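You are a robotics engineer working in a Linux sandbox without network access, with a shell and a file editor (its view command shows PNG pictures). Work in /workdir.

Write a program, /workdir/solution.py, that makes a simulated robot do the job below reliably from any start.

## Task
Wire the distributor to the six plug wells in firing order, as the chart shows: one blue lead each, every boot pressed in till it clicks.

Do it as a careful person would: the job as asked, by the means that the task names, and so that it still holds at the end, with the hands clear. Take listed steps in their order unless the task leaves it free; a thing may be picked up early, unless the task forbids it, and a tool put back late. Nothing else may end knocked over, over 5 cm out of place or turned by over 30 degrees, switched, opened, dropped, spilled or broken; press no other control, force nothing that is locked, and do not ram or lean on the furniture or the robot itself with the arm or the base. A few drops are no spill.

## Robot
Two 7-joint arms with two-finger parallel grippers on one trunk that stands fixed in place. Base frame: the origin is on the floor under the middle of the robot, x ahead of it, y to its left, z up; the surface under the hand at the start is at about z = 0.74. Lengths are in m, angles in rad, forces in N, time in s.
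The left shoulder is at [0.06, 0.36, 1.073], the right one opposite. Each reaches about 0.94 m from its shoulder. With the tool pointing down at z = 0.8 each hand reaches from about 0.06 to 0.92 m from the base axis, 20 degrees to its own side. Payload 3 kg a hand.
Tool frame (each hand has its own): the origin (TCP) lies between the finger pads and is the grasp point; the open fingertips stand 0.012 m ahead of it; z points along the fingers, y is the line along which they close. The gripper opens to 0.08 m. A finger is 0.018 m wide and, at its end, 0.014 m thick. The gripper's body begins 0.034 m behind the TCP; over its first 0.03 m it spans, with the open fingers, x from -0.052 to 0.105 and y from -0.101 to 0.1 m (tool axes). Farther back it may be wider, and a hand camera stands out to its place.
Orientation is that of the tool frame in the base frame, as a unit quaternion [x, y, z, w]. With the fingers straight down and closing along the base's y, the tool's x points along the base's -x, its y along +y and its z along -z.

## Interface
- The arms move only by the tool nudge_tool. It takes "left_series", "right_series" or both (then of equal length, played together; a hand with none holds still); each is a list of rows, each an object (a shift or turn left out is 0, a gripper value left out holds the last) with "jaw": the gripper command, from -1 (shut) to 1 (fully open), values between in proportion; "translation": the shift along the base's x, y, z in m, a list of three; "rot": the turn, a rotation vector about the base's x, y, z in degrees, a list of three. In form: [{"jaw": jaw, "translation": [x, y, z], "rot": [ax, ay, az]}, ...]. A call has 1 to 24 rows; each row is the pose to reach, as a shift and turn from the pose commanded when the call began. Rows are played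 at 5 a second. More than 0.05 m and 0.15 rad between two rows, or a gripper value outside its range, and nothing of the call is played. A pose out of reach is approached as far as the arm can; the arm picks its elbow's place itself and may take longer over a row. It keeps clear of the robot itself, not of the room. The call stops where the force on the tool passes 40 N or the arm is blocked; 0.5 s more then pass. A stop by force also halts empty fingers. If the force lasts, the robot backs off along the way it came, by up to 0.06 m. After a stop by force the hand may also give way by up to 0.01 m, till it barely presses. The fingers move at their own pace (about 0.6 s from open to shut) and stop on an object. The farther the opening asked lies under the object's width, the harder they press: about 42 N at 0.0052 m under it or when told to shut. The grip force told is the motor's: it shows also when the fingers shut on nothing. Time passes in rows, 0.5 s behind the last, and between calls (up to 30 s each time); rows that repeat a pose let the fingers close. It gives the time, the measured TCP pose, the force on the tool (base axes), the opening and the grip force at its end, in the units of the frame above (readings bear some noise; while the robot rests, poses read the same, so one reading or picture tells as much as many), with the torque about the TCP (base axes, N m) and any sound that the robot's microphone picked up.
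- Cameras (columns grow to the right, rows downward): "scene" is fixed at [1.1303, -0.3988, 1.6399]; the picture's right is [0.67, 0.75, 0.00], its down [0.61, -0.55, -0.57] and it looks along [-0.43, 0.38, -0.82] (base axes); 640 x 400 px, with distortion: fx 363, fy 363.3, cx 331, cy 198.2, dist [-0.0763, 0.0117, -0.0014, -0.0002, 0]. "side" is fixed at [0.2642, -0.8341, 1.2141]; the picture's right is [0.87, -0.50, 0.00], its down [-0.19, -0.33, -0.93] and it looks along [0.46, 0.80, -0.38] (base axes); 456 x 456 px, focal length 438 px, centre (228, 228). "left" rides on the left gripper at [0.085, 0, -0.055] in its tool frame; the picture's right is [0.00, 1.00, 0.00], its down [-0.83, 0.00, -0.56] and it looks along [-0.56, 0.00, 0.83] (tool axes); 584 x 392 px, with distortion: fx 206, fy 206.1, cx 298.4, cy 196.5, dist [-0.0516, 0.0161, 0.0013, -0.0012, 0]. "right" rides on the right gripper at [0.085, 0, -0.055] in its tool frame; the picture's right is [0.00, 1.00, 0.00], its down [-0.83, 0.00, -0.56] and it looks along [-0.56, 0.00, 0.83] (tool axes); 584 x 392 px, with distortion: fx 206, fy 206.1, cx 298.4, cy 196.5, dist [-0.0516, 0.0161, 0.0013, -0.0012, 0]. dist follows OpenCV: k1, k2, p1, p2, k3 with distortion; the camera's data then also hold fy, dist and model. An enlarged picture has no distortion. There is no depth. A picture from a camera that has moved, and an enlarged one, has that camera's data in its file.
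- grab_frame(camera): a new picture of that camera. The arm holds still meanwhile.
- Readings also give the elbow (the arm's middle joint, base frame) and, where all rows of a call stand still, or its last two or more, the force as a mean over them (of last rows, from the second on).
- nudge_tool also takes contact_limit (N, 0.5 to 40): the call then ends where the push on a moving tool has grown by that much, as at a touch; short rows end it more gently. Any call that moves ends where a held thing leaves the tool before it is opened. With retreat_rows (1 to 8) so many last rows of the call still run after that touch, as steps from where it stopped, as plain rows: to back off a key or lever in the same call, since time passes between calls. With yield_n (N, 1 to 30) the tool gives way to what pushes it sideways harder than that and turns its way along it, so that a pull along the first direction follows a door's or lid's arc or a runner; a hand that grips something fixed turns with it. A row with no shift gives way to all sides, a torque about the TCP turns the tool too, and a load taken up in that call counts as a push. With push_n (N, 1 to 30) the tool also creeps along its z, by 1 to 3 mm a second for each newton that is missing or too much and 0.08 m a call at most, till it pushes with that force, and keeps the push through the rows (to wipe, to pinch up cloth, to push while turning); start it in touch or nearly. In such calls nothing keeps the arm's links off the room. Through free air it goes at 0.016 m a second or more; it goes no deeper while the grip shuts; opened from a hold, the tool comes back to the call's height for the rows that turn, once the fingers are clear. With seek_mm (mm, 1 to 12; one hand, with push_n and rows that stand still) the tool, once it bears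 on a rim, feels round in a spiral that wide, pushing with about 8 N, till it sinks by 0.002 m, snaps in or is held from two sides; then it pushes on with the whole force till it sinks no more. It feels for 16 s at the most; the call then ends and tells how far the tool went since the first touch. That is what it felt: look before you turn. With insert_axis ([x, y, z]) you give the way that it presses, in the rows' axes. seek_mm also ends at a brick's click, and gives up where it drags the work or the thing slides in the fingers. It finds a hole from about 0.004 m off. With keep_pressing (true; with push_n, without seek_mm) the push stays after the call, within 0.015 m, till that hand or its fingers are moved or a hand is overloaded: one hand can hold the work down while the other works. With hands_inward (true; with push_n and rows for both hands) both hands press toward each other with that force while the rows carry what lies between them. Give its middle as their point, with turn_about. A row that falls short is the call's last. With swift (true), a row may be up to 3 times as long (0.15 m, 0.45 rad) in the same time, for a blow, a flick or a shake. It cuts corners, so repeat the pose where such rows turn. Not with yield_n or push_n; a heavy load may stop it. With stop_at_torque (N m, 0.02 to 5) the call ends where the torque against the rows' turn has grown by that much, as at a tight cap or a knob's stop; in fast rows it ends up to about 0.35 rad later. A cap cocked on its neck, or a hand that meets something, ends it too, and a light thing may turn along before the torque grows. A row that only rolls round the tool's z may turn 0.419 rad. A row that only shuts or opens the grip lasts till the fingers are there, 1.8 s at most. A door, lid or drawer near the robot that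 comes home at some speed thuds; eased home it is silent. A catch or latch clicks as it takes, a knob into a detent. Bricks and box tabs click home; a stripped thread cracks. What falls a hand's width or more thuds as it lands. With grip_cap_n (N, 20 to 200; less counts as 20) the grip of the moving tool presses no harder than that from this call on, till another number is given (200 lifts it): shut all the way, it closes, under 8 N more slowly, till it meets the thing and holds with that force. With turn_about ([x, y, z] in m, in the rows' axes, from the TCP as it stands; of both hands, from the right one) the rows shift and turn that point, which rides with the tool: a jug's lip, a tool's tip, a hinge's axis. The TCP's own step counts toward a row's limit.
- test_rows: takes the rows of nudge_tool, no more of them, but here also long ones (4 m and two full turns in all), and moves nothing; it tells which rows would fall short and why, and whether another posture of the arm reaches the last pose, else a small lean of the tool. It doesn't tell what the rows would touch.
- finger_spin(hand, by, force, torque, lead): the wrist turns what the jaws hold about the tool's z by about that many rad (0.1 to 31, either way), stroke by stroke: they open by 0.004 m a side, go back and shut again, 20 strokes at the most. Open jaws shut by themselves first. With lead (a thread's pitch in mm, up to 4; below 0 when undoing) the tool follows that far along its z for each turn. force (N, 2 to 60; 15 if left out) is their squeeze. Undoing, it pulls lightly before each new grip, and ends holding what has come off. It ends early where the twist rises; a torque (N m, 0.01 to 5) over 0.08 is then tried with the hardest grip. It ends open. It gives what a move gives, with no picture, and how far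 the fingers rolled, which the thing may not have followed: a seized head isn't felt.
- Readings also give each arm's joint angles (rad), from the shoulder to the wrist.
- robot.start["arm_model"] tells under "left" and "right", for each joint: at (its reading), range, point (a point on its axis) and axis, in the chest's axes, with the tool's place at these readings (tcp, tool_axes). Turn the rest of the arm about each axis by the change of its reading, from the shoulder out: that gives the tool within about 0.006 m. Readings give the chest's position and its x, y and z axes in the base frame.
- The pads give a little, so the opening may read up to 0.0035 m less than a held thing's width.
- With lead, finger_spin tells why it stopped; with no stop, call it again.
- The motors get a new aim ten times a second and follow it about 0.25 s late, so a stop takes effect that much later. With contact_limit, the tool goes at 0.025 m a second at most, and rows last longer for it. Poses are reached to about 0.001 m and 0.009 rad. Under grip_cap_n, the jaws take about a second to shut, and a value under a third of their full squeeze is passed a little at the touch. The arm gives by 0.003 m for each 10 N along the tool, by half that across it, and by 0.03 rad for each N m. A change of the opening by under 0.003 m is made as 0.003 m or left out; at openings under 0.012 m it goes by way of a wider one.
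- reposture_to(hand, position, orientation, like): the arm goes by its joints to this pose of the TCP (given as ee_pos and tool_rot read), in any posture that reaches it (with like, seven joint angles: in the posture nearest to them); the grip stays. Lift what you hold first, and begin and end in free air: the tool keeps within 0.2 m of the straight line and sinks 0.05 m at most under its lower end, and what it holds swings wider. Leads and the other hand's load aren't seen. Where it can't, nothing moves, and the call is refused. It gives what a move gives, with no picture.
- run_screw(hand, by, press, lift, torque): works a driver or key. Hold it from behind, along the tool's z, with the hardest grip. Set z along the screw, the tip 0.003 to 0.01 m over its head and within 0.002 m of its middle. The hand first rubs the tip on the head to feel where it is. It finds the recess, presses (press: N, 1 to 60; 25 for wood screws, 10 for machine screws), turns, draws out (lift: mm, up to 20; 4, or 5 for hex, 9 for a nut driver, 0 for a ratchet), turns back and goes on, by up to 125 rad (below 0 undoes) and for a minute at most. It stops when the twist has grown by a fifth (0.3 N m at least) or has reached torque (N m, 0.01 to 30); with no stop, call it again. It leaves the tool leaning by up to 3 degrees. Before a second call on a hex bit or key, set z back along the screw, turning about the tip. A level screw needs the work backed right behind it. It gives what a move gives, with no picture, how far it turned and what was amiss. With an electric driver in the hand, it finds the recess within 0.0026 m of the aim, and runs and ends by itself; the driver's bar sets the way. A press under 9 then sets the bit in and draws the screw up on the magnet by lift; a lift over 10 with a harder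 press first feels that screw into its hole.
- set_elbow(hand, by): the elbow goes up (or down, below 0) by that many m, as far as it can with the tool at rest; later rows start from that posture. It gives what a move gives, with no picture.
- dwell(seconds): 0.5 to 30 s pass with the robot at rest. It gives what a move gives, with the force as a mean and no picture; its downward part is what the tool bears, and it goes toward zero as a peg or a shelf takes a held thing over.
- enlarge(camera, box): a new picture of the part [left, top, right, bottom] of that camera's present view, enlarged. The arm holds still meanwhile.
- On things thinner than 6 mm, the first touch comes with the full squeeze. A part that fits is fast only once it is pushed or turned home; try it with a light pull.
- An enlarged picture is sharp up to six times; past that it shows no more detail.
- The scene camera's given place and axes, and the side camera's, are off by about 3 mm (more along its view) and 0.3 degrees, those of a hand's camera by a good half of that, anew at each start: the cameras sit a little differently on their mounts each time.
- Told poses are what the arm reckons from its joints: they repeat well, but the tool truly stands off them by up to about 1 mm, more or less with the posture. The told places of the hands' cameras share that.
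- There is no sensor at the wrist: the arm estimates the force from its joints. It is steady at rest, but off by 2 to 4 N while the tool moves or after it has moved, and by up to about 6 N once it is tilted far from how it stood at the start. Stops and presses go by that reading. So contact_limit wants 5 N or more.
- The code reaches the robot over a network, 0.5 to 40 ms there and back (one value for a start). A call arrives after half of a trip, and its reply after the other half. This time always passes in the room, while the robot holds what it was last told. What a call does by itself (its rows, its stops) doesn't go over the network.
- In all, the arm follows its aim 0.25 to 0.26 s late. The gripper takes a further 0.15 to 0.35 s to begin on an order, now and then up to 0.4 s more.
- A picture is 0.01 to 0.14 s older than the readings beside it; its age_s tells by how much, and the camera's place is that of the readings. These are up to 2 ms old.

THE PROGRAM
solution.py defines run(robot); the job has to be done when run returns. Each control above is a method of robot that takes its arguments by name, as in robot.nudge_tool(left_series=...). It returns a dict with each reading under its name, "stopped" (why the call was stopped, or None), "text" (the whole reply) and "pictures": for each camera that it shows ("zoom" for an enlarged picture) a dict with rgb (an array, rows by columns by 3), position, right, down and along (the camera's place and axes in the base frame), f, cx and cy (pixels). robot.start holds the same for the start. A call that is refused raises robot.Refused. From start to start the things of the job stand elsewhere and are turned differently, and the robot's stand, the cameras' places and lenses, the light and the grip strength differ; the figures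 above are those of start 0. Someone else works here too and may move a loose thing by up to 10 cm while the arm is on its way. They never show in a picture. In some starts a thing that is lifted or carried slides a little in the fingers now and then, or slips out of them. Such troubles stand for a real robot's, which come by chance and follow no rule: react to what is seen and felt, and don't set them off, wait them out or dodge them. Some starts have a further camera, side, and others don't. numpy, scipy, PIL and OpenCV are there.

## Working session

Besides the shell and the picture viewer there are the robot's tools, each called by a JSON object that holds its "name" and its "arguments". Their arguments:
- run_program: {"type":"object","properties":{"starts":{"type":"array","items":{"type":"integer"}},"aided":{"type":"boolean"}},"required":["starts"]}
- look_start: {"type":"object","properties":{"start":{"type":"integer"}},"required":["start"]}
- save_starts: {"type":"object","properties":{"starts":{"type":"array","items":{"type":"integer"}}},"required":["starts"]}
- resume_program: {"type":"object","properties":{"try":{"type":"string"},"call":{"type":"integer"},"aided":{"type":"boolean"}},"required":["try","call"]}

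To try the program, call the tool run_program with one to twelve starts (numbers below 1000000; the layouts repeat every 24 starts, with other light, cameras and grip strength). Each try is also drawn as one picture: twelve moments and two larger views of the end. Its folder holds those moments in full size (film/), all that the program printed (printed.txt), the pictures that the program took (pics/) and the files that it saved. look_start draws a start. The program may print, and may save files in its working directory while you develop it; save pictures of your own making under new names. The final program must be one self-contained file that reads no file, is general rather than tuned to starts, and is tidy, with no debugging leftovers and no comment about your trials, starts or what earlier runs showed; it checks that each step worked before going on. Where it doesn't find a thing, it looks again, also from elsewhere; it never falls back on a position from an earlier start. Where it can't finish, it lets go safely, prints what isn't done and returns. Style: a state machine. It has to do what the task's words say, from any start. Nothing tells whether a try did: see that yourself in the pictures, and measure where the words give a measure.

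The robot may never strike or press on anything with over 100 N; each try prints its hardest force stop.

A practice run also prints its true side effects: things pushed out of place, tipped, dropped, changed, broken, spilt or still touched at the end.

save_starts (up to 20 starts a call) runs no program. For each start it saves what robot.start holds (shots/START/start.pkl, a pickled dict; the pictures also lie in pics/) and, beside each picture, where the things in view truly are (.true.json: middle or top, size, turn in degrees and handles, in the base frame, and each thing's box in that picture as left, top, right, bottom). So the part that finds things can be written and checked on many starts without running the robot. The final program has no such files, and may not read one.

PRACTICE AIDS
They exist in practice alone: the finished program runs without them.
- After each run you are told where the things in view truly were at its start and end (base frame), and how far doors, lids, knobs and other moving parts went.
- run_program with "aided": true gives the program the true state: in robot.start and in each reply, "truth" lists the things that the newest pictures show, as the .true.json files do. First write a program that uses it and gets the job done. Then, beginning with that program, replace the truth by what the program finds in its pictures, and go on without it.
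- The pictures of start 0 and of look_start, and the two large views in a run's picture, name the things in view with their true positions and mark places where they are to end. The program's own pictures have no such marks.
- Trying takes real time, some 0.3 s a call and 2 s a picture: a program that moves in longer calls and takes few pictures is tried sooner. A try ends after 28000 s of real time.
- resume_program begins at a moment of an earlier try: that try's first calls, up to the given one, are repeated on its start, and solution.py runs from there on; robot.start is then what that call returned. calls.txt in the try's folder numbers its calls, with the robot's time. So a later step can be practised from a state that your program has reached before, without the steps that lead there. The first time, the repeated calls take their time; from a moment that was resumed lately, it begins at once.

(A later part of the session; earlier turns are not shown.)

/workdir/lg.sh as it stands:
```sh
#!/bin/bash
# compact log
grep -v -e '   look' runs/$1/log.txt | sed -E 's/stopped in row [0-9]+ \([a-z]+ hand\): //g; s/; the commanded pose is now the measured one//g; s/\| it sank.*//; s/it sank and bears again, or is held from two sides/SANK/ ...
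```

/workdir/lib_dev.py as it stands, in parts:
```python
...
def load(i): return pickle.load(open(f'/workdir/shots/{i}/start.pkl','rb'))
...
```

View /workdir/v/a.png

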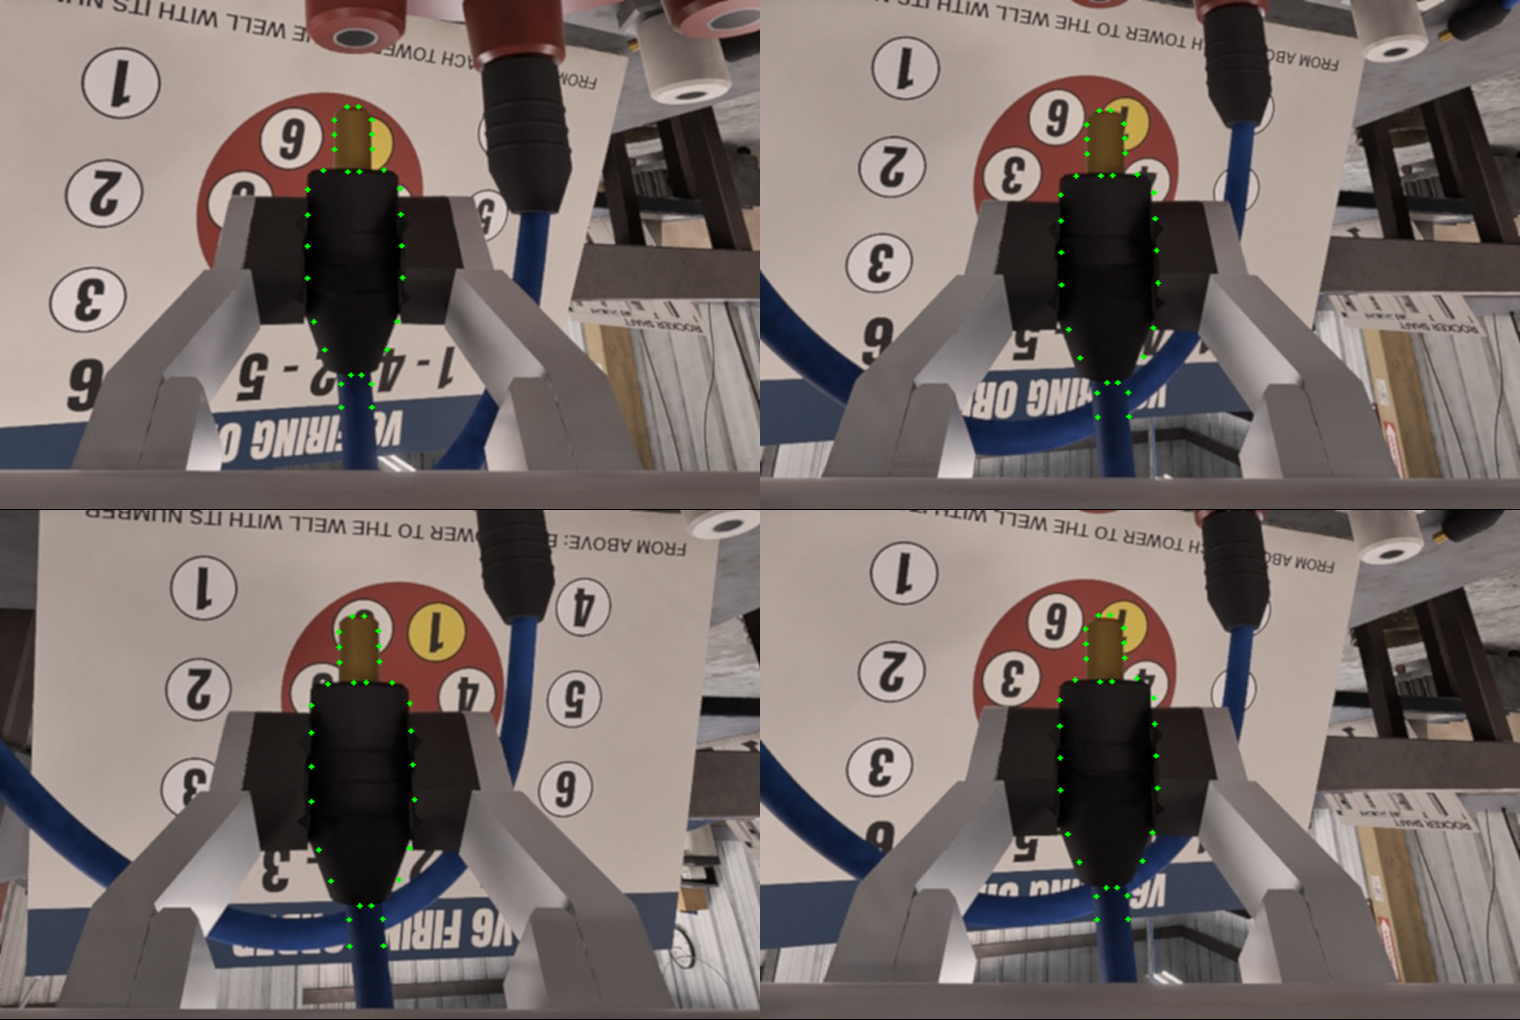

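```bash
cd /workdir && ./lg.sh 013_start14 260 | head -70; ./lg.sh 013_start0 300 | sed -n '/plug_tower lead 4 call 281/,$p' | head -60; cat kin.py | head -60
```

```text
== find_tester lead None call 0 t 0
   tester [ 0.5315 -0.0707  0.7412] 0.27 150.04 {'left': ([-0.0001, -0.0014,  0.0011,  0.0021, -0.0009, -0.0005]), 'right': ([-0.0002,  0.003 ,  0.0012,  0.0004, -0.0054,  0.0027])} chart [ 0.7644 -0.2074  0.7496  0.2174]
== find_lead lead 2 call 17 t 26
   boot [ 0.3556 -0.3007  0.7495] [-1.    0.   -0.05] 0.68
   boot [ 0.4315 -0.4502  0.7503] [-0.99 -0.17 -0.  ] 0.68
   boot [ 0.3949 -0.3354  0.7492] [-1.    0.02  0.  ] 0.67
== pick lead 2 call 22 t 30
   plan right [ 0.4315 -0.4502  0.749 ] [-0.99 -0.17 -0.  ] 0.68 tcp [ 0.4379 -0.4491  0.757 ] z [-0.66 -0.11 -0.74] x [-0.73 -0.12  0.67] 0.036
   lying [ 0.4326 -0.4498  0.7491] [-0.99 -0.15 -0.  ] 0.84 moved [0.0012 0.0004 0.0001]
   grip 27 right 0 -> 0.0178 27.9 F [-0.8, -0.4, 0.4]
== present lead 2 call 28 t 42
== catch lead 2 call 29 t 45
   boot [0.3994 0.034  1.0109] [ 0.06  0.42 -0.9 ] 0.87
   grip 38 left 0 -> 0.018 27.9 F [-2.1, 1.1, -0.7]
== plug_tower lead 2 call 38 t 60
   held [ 0.0032 -0.0002  0.0091] [0.66 0.03 0.75] 0.72 lean 48.9 tip moved [0.0016 0.0004 0.0009]
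   held [-0.      0.      0.0112] [ 0.46 -0.04  0.89] 0.92 lean 62.3 tip moved [-0.0047 -0.0008  0.0054]
   seat bearing 180
   held [-0.0006 -0.0006  0.0115] [ 0.47 -0.03  0.88] 0.93 lean 62.2 tip moved [-0.0005 -0.0005  0.0003]
   ! 45 ['l'] SANK went: [-0.0027, -0.0007, -0.01] | heard: snap 
   pressed 45 True tip-socket [ 0.0005 -0.0002 -0.0132] F [-1.5, -0.7, -0.3] q [-1.546, -0.768, 2.293, 2.103, 0.339, 0.166, 0.667]
   grip 46 left 0.028 -> 0.0279 0.0 F [-2.4, -0.2, -1.3]
   ! 48 ['l'] None left hand out of reach, approached as far as the arm can: row 5 (row 5: the arm would meet the other arm; short by 0.031 m and 0.0 rad)
   SETBACK 48 the arm fell short {'left': (([ 0.5252, -0.0494,  1.0485]), 0.0279, [-0.2, 0.7, -1.0]), 'right': (([ 0.5509, -0.2269,  0.9712]), 0.0176, [-1.1, 1.1, 0.0])}
== recover lead 2 call 48 t 76
   grip 49 left 0.028 -> 0.0279 0.1 F [-0.1, 0.7, -1.2]
   ! 50 ['l'] None left hand out of reach, approached as far as the arm can: row 1 (row 1: the arm would meet the other arm; short by 0.006 m and 0.0 rad)
   SETBACK 50 the arm fell short {'left': (([ 0.5254, -0.0495,  1.0485]), 0.0279, [-0.2, 0.6, -1.0]), 'right': (([ 0.5509, -0.2269,  0.9712]), 0.0176, [-1.0, 1.1, -0.1])}
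== recover lead 2 call 50 t 78
   grip 51 left 0.028 -> 0.0279 0.2 F [-0.2, 0.7, -1.2]
   ! 52 ['l'] None left hand out of reach, approached as far as the arm can: row 1 (row 1: the arm would meet the other arm; short by 0.006 m and 0.0 rad)
   SETBACK 52 the arm fell short {'left': (([ 0.5254, -0.0495,  1.0485]), 0.0279, [-0.2, 0.5, -1.2]), 'right': (([ 0.5509, -0.2269,  0.9712]), 0.0176, [-1.0, 1.0, 0.0])}
== recover lead 2 call 52 t 80
   grip 53 left 0.028 -> 0.0279 0.0 F [-0.4, 0.6, -1.2]
   ! 54 ['l'] None left hand out of reach, approached as far as the arm can: row 1 (row 1: the arm would meet the other arm; short by 0.006 m and 0.0 rad)
   SETBACK 54 the arm fell short {'left': (([ 0.5254, -0.0495,  1.0485]), 0.0279, [-0.4, 0.7, -1.1]), 'right': (([ 0.5509, -0.2269,  0.9712]), 0.0176, [-1.1, 0.9, 0.0])}
== recover lead 2 call 54 t 81
   grip 55 left 0.028 -> 0.0279 0.1 F [-0.3, 0.6, -1.2]
   ! 56 ['l'] None left hand out of reach, approached as far as the arm can: row 1 (row 1: the arm would meet the other arm; short by 0.006 m and 0.0 rad)
   SETBACK 56 the arm fell short {'left': (([ 0.5254, -0.0495,  1.0485]), 0.0279, [-0.1, 0.6, -1.2]), 'right': (([ 0.5509, -0.2269,  0.9712]), 0.0176, [-1.0, 1.1, 0.0])}
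== recover lead 2 call 56 t 83
   grip 57 left 0.028 -> 0.0279 0.1 F [-0.4, 0.6, -1.0]
   ! 58 ['l'] None left hand out of reach, approached as far as the arm can: row 1 (row 1: the arm would meet the other arm; short by 0.006 m and 0.0 rad)
   SETBACK 58 the arm fell short {'left': (([ 0.5254, -0.0495,  1.0485]), 0.0279, [-0.3, 0.6, -1.1]), 'right': (([ 0.5509, -0.2269,  0.9712]), 0.0176, [-1.1, 1.0, -0.1])}
== recover lead 2 call 58 t 85
   grip 59 left 0.028 -> 0.0279 0.1 F [-0.2, 0.7, -1.4]
   ! 60 ['l'] None left hand out of reach, approached as far as the arm can: row 1 (row 1: the arm would meet the other arm; short by 0.006 m and 0.0 rad)
   SETBACK 60 the arm fell short {'left': (([ 0.5254, -0.0495,  1.0485]), 0.0279, [-0.1, 0.6, -1.2]), 'right': (([ 0.5509, -0.2269,  0.9712]), 0.0176, [-1.0, 1.1, 0.0])}
== recover lead 2 call 60 t 87
   grip 61 left 0.028 -> 0.0279 0.1 F [-0.3, 0.6, -1.1]
   ! 62 ['l'] None left hand out of reach, approached as far as the arm can: row 1 (row 1: the arm would meet the other arm; short by 0.006 m and 0.0 rad)
   SETBACK 62 the arm fell short {'left': (([ 0.5254, -0.0495,  1.0485]), 0.0279, [-0.3, 0.6, -1.2]), 'right': (([ 0.5509, -0.2269,  0.9712]), 0.0176, [-1.1, 1.1, 0.1])}
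== recover lead 2 call 62 t 89
   grip 63 left 0.028 -> 0.0279 0.1 F [-0.2, 0.8, -1.2]
   ! 64 ['l'] None left hand out of reach, approached as far as the arm can: row 1 (row 1: the arm would meet the other arm; short by 0.006 m and 0.0 rad)
   SETBACK 64 the arm fell short {'left': (([ 0.5254, -0.0495,  1.0485]), 0.0279, [-0.3, 0.6, -1.1]), 'right': (([ 0.5509, -0.2269,  0.9712]), 0.0176, [-1.0, 1.1, 0.1])}
== recover lead 2 call 64 t 91
   grip 65 left 0.028 -> 0.0279 0.0 F [-0.3, 0.6, -1.2]
   ! 66 ['l'] None left hand out of reach, approached as far as the arm can: row 1 (row 1: the arm would meet the other arm; short by 0.006 m and 0.0 rad)
   SETBACK 66 the arm fell short {'left': (([ 0.5254, -0.0495,  1.0485]), 0.0279, [-0.1, 0.6, -1.1]), 'right': (([ 0.5509, -0.2269,  0.9712]), 0.0176, [-1.0, 1.1, 0.1])}
== recover lead 2 call 66 t 93
   grip 67 left 0.028 -> 0.0279 0.0 F [-0.1, 0.7, -1.2]
   ! 68 ['l'] None left hand out of reach, approached as far as the arm can: row 1 (row 1: the arm would meet the other arm; short by 0.006 m and 0.0 rad)
   SETBACK 68 the arm fell short {'left': (([ 0.5254, -0.0495,  1.0485]), 0.0279, [-0.2, 0.6, -1.1]), 'right': (([ 0.5509, -0.2269,  0.9712]), 0.0176, [-1.0, 1.2, 0.1])}
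== recover lead 2 call 68 t 94
   grip 69 left 0.028 -> 0.0279 0.1 F [-0.3, 0.7, -1.1]
   ! 70 ['l'] None left hand out of reach, approached as far as the arm can: row 1 (row 1: the arm would meet the other arm; short by 0.006 m and 0.0 rad)
   SETBACK 70 the arm fell short {'left': (([ 0.5254, -0.0495,  1.0485]), 0.0279, [-0.1, 0.8, -1.1]), 'right': (([ 0.5509, -0.2269,  0.9712]), 0.0176, [-1.1, 1.2, 0.1])}
== recover lead 2 call 70 t 96
   grip 71 left 0.028 -> 0.0279 0.1 F [-0.2, 0.6, -0.9]
== plug_tower lead 4 call 281 t 467
   held [0.0007 0.001  0.011 ] [ 0.66 -0.01  0.75] 0.77 lean 48.8 tip moved [-0.0008  0.0007  0.0027]
   held [ 0.0012 -0.0006  0.0079] [0.55 0.01 0.83] 0.81 lean 56.4 tip moved [-0.0012 -0.0003  0.0008]
   ! 284 test_rows ['r'] None right hand would fall short: row 1, 2, 3 (row 1: the arm would meet the other arm; short by 0.043 m and 0.244 rad; another posture of the arm reaches the last pose)
   ! 285 test_rows ['r'] None right hand would fall short: row 1, 2, 3 (row 1: the arm would meet the other arm; short by 0.059 m and 0.367 rad; another posture of the arm reaches the last pose)
   ! 286 test_rows ['r'] None right hand would fall short: row 1, 2, 3 (row 1: the arm would meet the other arm; short by 0.022 m and 0.105 rad; another posture of the arm reaches the last pose)
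   ! 287 test_rows ['r'] None right hand would fall short: row 1, 2, 3 (row 1: the arm would meet the other arm; short by 0.075 m and 0.524 rad; another posture of the arm reaches the last pose)
   seat bearing -160
   held [-0.0004 -0.0007  0.0087] [ 0.54 -0.    0.84] 0.88 lean 57.4 tip moved [-0.002  -0.0004  0.001 ]
   ! 292 ['r'] SANK went: [0.0006, -0.0004, -0.007] 
   pressed 292 False tip-socket [ 0.0021 -0.0003 -0.0085] F [0.0, -3.9, 2.0] q [0.983, 0.866, -0.511, 1.642, 0.009, 0.237, 0.709]
   SETBACK 293 no click {'left': (([0.6999, 0.1668, 0.9712]), 0.0175, [-1.3, 1.4, -1.2]), 'right': (([0.7275, 0.0253, 0.8897]), 0.0175, [1.0, -2.8, -0.4])}
== recover lead 4 call 293 t 478
== plug_tower lead 4 call 293 t 478
   held [0.0022 0.0008 0.0094] [ 0.76 -0.01  0.65] 0.76 lean 40.8 tip moved [ 0.0039 -0.0001 -0.004 ]
   held [ 0.0004 -0.0004  0.0082] [0.62 0.   0.79] 0.86 lean 51.8 tip moved [ 0.0028  0.0005 -0.0018]
   ! 296 test_rows ['r'] None right hand would fall short: row 1, 2 (row 1: the arm would meet the other arm; short by 0.046 m and 0.017 rad; another posture of the arm reaches the last pose)
   ! 297 test_rows ['r'] None right hand would fall short: row 1, 2 (row 1: the arm would meet the other arm; short by 0.122 m and 0.122 rad; another posture of the arm reaches the last pose)
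   ! 298 test_rows ['r'] None right hand would fall short: row 1 (row 1: the arm would meet the other arm; short by 0.044 m and 0.035 rad; another posture of the arm reaches the last pose)
   ! 299 test_rows ['r'] None right hand would fall short: row 1, 2 (row 1: the arm would meet the other arm; short by 0.144 m and 0.262 rad; another posture of the arm reaches the last pose)
   ! 300 test_rows ['r'] None right hand would fall short: row 1 (row 1: the arm would meet the other arm; short by 0.029 m and 0.052 rad; another posture of the arm reaches the last pose)
   ! 301 test_rows ['r'] None right hand would fall short: row 1, 2, 3 (row 1: the arm would meet the other arm; short by 0.154 m and 0.419 rad; another posture of the arm reaches the last pose)
   ! 302 test_rows ['r'] None right hand would fall short: row 1, 2, 3 (row 1: the arm would meet the other arm; short by 0.16 m and 0.576 rad; no clear posture reaches the last pose from here; it does with the tool turned by [0.175, 0.192, 0.0] rad about the base axes)
   seat bearing -140
   held [ 0.0002 -0.0008  0.008 ] [0.53 0.   0.85] 0.85 lean 57.9 tip moved [-0.0024 -0.0005  0.0013]
   ! 307 ['r'] SANK went: [0.0006, -0.0005, -0.0061] 
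   pressed 307 False tip-socket [ 0.0024 -0.0029  0.0006] F [-0.8, -6.2, 3.9] q [0.445, 0.757, 0.084, 1.691, 0.026, 0.141, -0.274]
   SETBACK 308 no click {'left': (([0.7001, 0.1663, 0.9704]), 0.0175, [0.5, 3.6, -1.4]), 'right': (([0.7283, 0.0227, 0.8973]), 0.0175, [0.7, -4.0, 1.3])}
== recover lead 4 call 308 t 488
== plug_tower lead 4 call 308 t 488
   held [0.0042 0.0006 0.0084] [ 0.76 -0.01  0.65] 0.73 lean 40.2 tip moved [ 0.0022 -0.0002 -0.0013]
   held [-0.0001 -0.0011  0.0086] [0.55 0.01 0.84] 0.89 lean 56.7 tip moved [ 0.0002 -0.0001  0.0003]
   ! 311 test_rows ['r'] None right hand would fall short: row 1 (row 1: the arm would meet the other arm; short by 0.034 m and 0.14 rad; another posture of the arm reaches the last pose)
   ! 312 test_rows ['r'] None right hand would fall short: row 1 (row 1: the arm would meet the other arm; short by 0.022 m and 0.07 rad; another posture of the arm reaches the last pose)
   ! 313 test_rows ['r'] None right hand would fall short: row 1, 2 (row 1: the arm would meet the other arm; short by 0.039 m and 0.192 rad; another posture of the arm reaches the last pose)
   ! 314 test_rows ['r'] None right hand would fall short: row 1, 2, 3 (row 1: the arm would meet the other arm; short by 0.046 m and 0.279 rad; another posture of the arm reaches the last pose)
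   seat bearing -160
   held [-0.0002 -0.0005  0.0084] [ 0.56 -0.01  0.83] 0.88 lean 56.1 tip moved [ 0.      0.0001 -0.0004]
   ! 319 ['r'] SANK went: [-0.0018, 0.0001, -0.0091] | heard: snap 
   pressed 319 True tip-socket [ 0.0012 -0.0002 -0.0123] F [-0.7, -0.6, -0.4] q [1.025, 0.89, -0.557, 1.676, 0.023, 0.15, 0.737]
   grip 320 right 0.028 -> 0.0275 0.1 F [-0.6, -2.0, 0.0]
   ! 322 ['r'] None right hand out of reach, approached as far as the arm can: row 5 (row 5: the arm would meet the other arm; short by 0.033 m and 0.0 rad)
   SETBACK 322 the arm fell short {'left': (([0.7002, 0.1638, 0.9698]), 0.0175, [-0.4, 4.1, -1.5]), 'right': (([0.684 , 0.0237, 1.0478]), 0.0275, [0.1, -4.2, 0.5])}
== recover lead 4 call 322 t 503
   grip 323 right 0.028 -> 0.0275 0.2 F [-0.2, -4.2, 0.5]
   ! 324 ['r'] None right hand out of reach, approached as far as the arm can: row 1 (row 1: the arm would meet the other arm; short by 0.004 m and 0.0 rad)
   SETBACK 324 the arm fell short {'left': (([0.7003, 0.164 , 0.9698]), 0.0175, [-0.3, 4.2, -1.6]), 'right': (([0.6835, 0.0236, 1.0484]), 0.0275, [0.7, -4.5, -0.6])}
== recover lead 4 call 324 t 505
   grip 325 right 0.028 -> 0.0275 0.1 F [0.4, -4.6, -0.9]
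   ! 326 ['r'] None right hand out of reach, approached as far as the arm can: row 1 (row 1: the arm would meet the other arm; short by 0.006 m and 0.0 rad)
   SETBACK 326 the arm fell short {'left': (([0.7002, 0.164 , 0.9699]), 0.0175, [-0.3, 4.5, -1.6]), 'right': (([0.6832, 0.0236, 1.0484]), 0.0275, [0.9, -4.4, -1.2])}
== recover lead 4 call 326 t 506
   grip 327 right 0.028 -> 0.0275 0.0 F [0.8, -4.7, -1.0]
   ! 328 ['r'] None right hand out of reach, approached as far as the arm can: row 1 (row 1: the arm would meet the other arm; short by 0.006 m and 0.0 rad)
   SETBACK 328 the arm fell short {'left': (([0.7002, 0.164 , 0.9699]), 0.0175, [-0.3, 4.5, -1.6]), 'right': (([0.6832, 0.0236, 1.0484]), 0.0275, [0.7, -4.6, -1.2])}
== recover lead 4 call 328 t 508
   grip 329 right 0.028 -> 0.0275 0.1 F [0.6, -4.5, -1.2]
   ! 330 ['r'] None right hand out of reach, approached as far as the arm can: row 1 (row 1: the arm would meet the other arm; short by 0.006 m and 0.0 rad)
   SETBACK 330 the arm fell short {'left': (([0.7002, 0.164 , 0.9699]), 0.0175, [-0.3, 4.5, -1.6]), 'right': (([0.6832, 0.0236, 1.0484]), 0.0275, [0.8, -4.4, -0.8])}
== recover lead 4 call 330 t 510
import numpy as np
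from scipy.spatial.transform import Rotation as Rot
class Arm:
    def __init__(s, model, chest):
        s.at=np.array(model['at']); s.lo,s.hi=np.array(model['range']).T
        s.point=np.array(model['point'])+chest; s.axis=np.array(model['axis']); s.axis/=np.linalg.norm(s.axis,axis=1,keepdims=True)
        s.tcp=np.array(model['tcp'])+chest; s.tool=Rot.from_matrix(np.array(model['tool_axes']).T).as_matrix()
        s.K=np.array([np.cross(np.eye(3),a) for a in s.axis])
    def forward(s,q):
        n=len(q); R=np.tile(np.eye(3),(n,1,1)); t=np.zeros((n,3)); P=[];A=[]
        for j in range(7):
            P.append(R@s.point[j]+t); A.append(R@s.axis[j])
            a=(q[:,j]-s.at[j])[:,None,None]; K=s.K[j]
            R=R@(np.eye(3)+np.sin(a)*K+(1-np.cos(a))*(K@K)); t=P[-1]-R@s.point[j]
        return R@s.tcp+t,R@s.tool,np.stack(P,1),np.stack(A,1)
    def solve(s,p,R,q,steps=60):
        q=np.array(q,float); mid=(s.lo+s.hi)/2; half=(s.hi-s.lo)/2
        for k in range(steps):
            pp,RR,P,A=s.forward(q)
            e=np.c_[p-pp,0.3*Rot.from_matrix(R@RR.transpose(0,2,1)).as_rotvec()]
            J=np.concatenate([np.cross(A,pp[:,None]-P),0.3*A],2).transpose(0,2,1)
            Ji=J.transpose(0,2,1)@np.linalg.inv(J@J.transpose(0,2,1)+2e-4*np.eye(6))
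            g=(np.exp(-(q-s.lo)/0.3)-np.exp(-(s.hi-q)/0.3))*0.3*(k<steps-10)
            d=(Ji@(e-(J@g[...,None])[...,0])[...,None])[...,0]+g
            d/=np.maximum(1,np.abs(d).max(1,keepdims=True)/0.3)
            q=np.clip(q+d,s.lo,s.hi)
        margin=np.minimum(q-s.lo,s.hi-q).min(1)
        return q,np.where(np.linalg.norm(e,axis=1)<0.002,margin,-1)
```

```bash
cd /workdir && ls runs/013_start0/pics | head -8; ls runs/013_start0/pics | wc -l; head -30 runs/013_start0/calls.txt | cut -c1-200; python - <<'E'
import pickle
d=pickle.load(open('/workdir/runs/013_start0/start.pkl','rb'))
print(d.keys()); print(d['arm_model']['left']['range'])
E
cat shots/0/pics/*scene*.true.json | head -c 2500
```

```text
000_left.json
000_left.png
000_right.json
000_right.png
000_scene.json
000_scene.png
000_side.json
000_side.png
190
1 1.5 s nudge_tool
2 3.6 s nudge_tool
3 3.6 s enlarge
4 5.7 s nudge_tool
5 5.8 s enlarge
6 8.9 s nudge_tool
7 8.9 s enlarge
8 10.8 s nudge_tool
9 10.8 s enlarge
10 14.2 s nudge_tool
11 16.7 s nudge_tool
12 16.7 s enlarge
13 19.8 s nudge_tool
14 19.8 s enlarge
15 21.8 s nudge_tool
16 21.8 s enlarge
17 25.1 s nudge_tool
18 26.6 s nudge_tool
19 26.6 s enlarge
20 28.2 s nudge_tool
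21 28.2 s enlarge
22 28.6 s test_rows
23 31.7 s nudge_tool
24 31.7 s enlarge
25 33.5 s nudge_tool
26 35.6 s nudge_tool
27 37.1 s nudge_tool
28 40.8 s nudge_tool
29 44.1 s nudge_tool
30 47.0 s nudge_tool
dict_keys(['stopped', 'text', 'time_s', 'left_ee_pos', 'left_tool_rot', 'left_contact_force', 'left_ft_torque', 'left_opening', 'left_finger_force', 'left_joint angles', 'left_elbow', 'right_ee_pos', 'right_tool_rot', 'right_contact_force', 'right_ft_torque', 'right_opening', 'right_finger_force', 'right_joint angles', 'right_elbow', 'chest position', 'chest axes', 'pictures', 'arm_model'])
[[-2.86234, 2.86234], [-1.72788, 1.72788], [-2.86234, 2.86234], [0.10472, 3.03687], [-2.86234, 2.86234], [-0.57596, 3.12414], [-3.64774, 2.07694]]
{"time_s": 0.0, "things": [{"name": "ignition lead", "centre": [0.716, -0.222, 0.745], "corners": [[0.843, -0.203, 0.749], [0.588, -0.229, 0.749], [0.588, -0.229, 0.749], [0.843, -0.203, 0.749]], "top_z": 0.749, "box": [249, 228, 314, 286]}, {"name": "lead boot", "centre": [0.566, -0.231, 0.749], "size": [0.018, 0.018, 0.049], "yaw": -84.0, "tilt": 90, "foot_top_z": [0.74, 0.758], "box": [238, 218, 252, 230]}, {"name": "lead boot", "centre": [0.865, -0.201, 0.749], "size": [0.018, 0.018, 0.049], "yaw": -84.0, "tilt": 90, "foot_top_z": [0.74, 0.758], "box": [313, 284, 329, 299]}, {"name": "ignition lead", "centre": [0.717, -0.282, 0.745], "corners": [[0.845, -0.272, 0.749], [0.589, -0.28, 0.749], [0.589, -0.28, 0.749], [0.845, -0.272, 0.749]], "top_z": 0.749, "box": [234, 239, 294, 304]}, {"name": "lead boot", "centre": [0.566, -0.28, 0.749], "size": [0.018, 0.018, 0.049], "yaw": -88.0, "tilt": 90, "foot_top_z": [0.74, 0.758], "box": [224, 227, 237, 240]}, {"name": "lead boot", "centre": [0.867, -0.271, 0.749], "size": [0.018, 0.018, 0.049],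 "yaw": -88.0, "tilt": 90, "foot_top_z": [0.74, 0.758], "box": [292, 302, 308, 318]}, {"name": "ignition lead", "centre": [0.767, -0.36, 0.745], "corners": [[0.893, -0.342, 0.749], [0.638, -0.365, 0.749], [0.638, -0.365, 0.749], [0.893, -0.342, 0.749]], "top_z": 0.749, "box": [218, 269, 284, 338]}, {"name": "lead boot", "centre": [0.616, -0.367, 0.749], "size": [0.018, 0.018, 0.049], "yaw": -85.0, "tilt": 90, "foot_top_z": [0.74, 0.758], "box": [207, 258, 221, 271]}, {"name": "lead boot", "centre": [0.916, -0.34, 0.749], "size": [0.018, 0.018, 0.049], "yaw": -85.0, "tilt": 90, "foot_top_z": [0.74, 0.758], "box": [282, 335, 299, 353]}, {"name": "ignition lead", "centre": [0.717, 0.216, 0.745], "corners": [[0.845, 0.208, 0.749], [0.589, 0.212, 0.749], [0.589, 0.212, 0.749], [0.845, 0.208, 0.749]], "top_z": 0.749, "box": [360, 150, 419, 198]}, {"name": "lead boot", "centre": [0.566, 0.212, 0.749], "size": [0.018, 0.018, 0.049], "yaw": -91.0, "tilt": 90, "foot_top_z": [0.74, 0.758], "box": [350, 142, 362, 152]}, {"name": "lead boot", "centre": [0.867, 0.208, 0.749], "size": [0.018, 0.018, 0.049], "yaw": -91.0, "tilt": 90, "foot_top_z": [0.74, 0.758], "box": [418, 196, 432, 209]}, {"name": "ignition lead", "centre": [0.709, 0.265, 0.745], "corners": [[0.837, 0.267, 0.749], [0.582, 0.25, 0.749], [0.582, 0.25, 0.749], [0.837, 0.267, 0.749]], "top_z": 0.749, "box": [367, 143, 430, 186]}, {"name": "lead boot", "centre": [0.559, 0
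```

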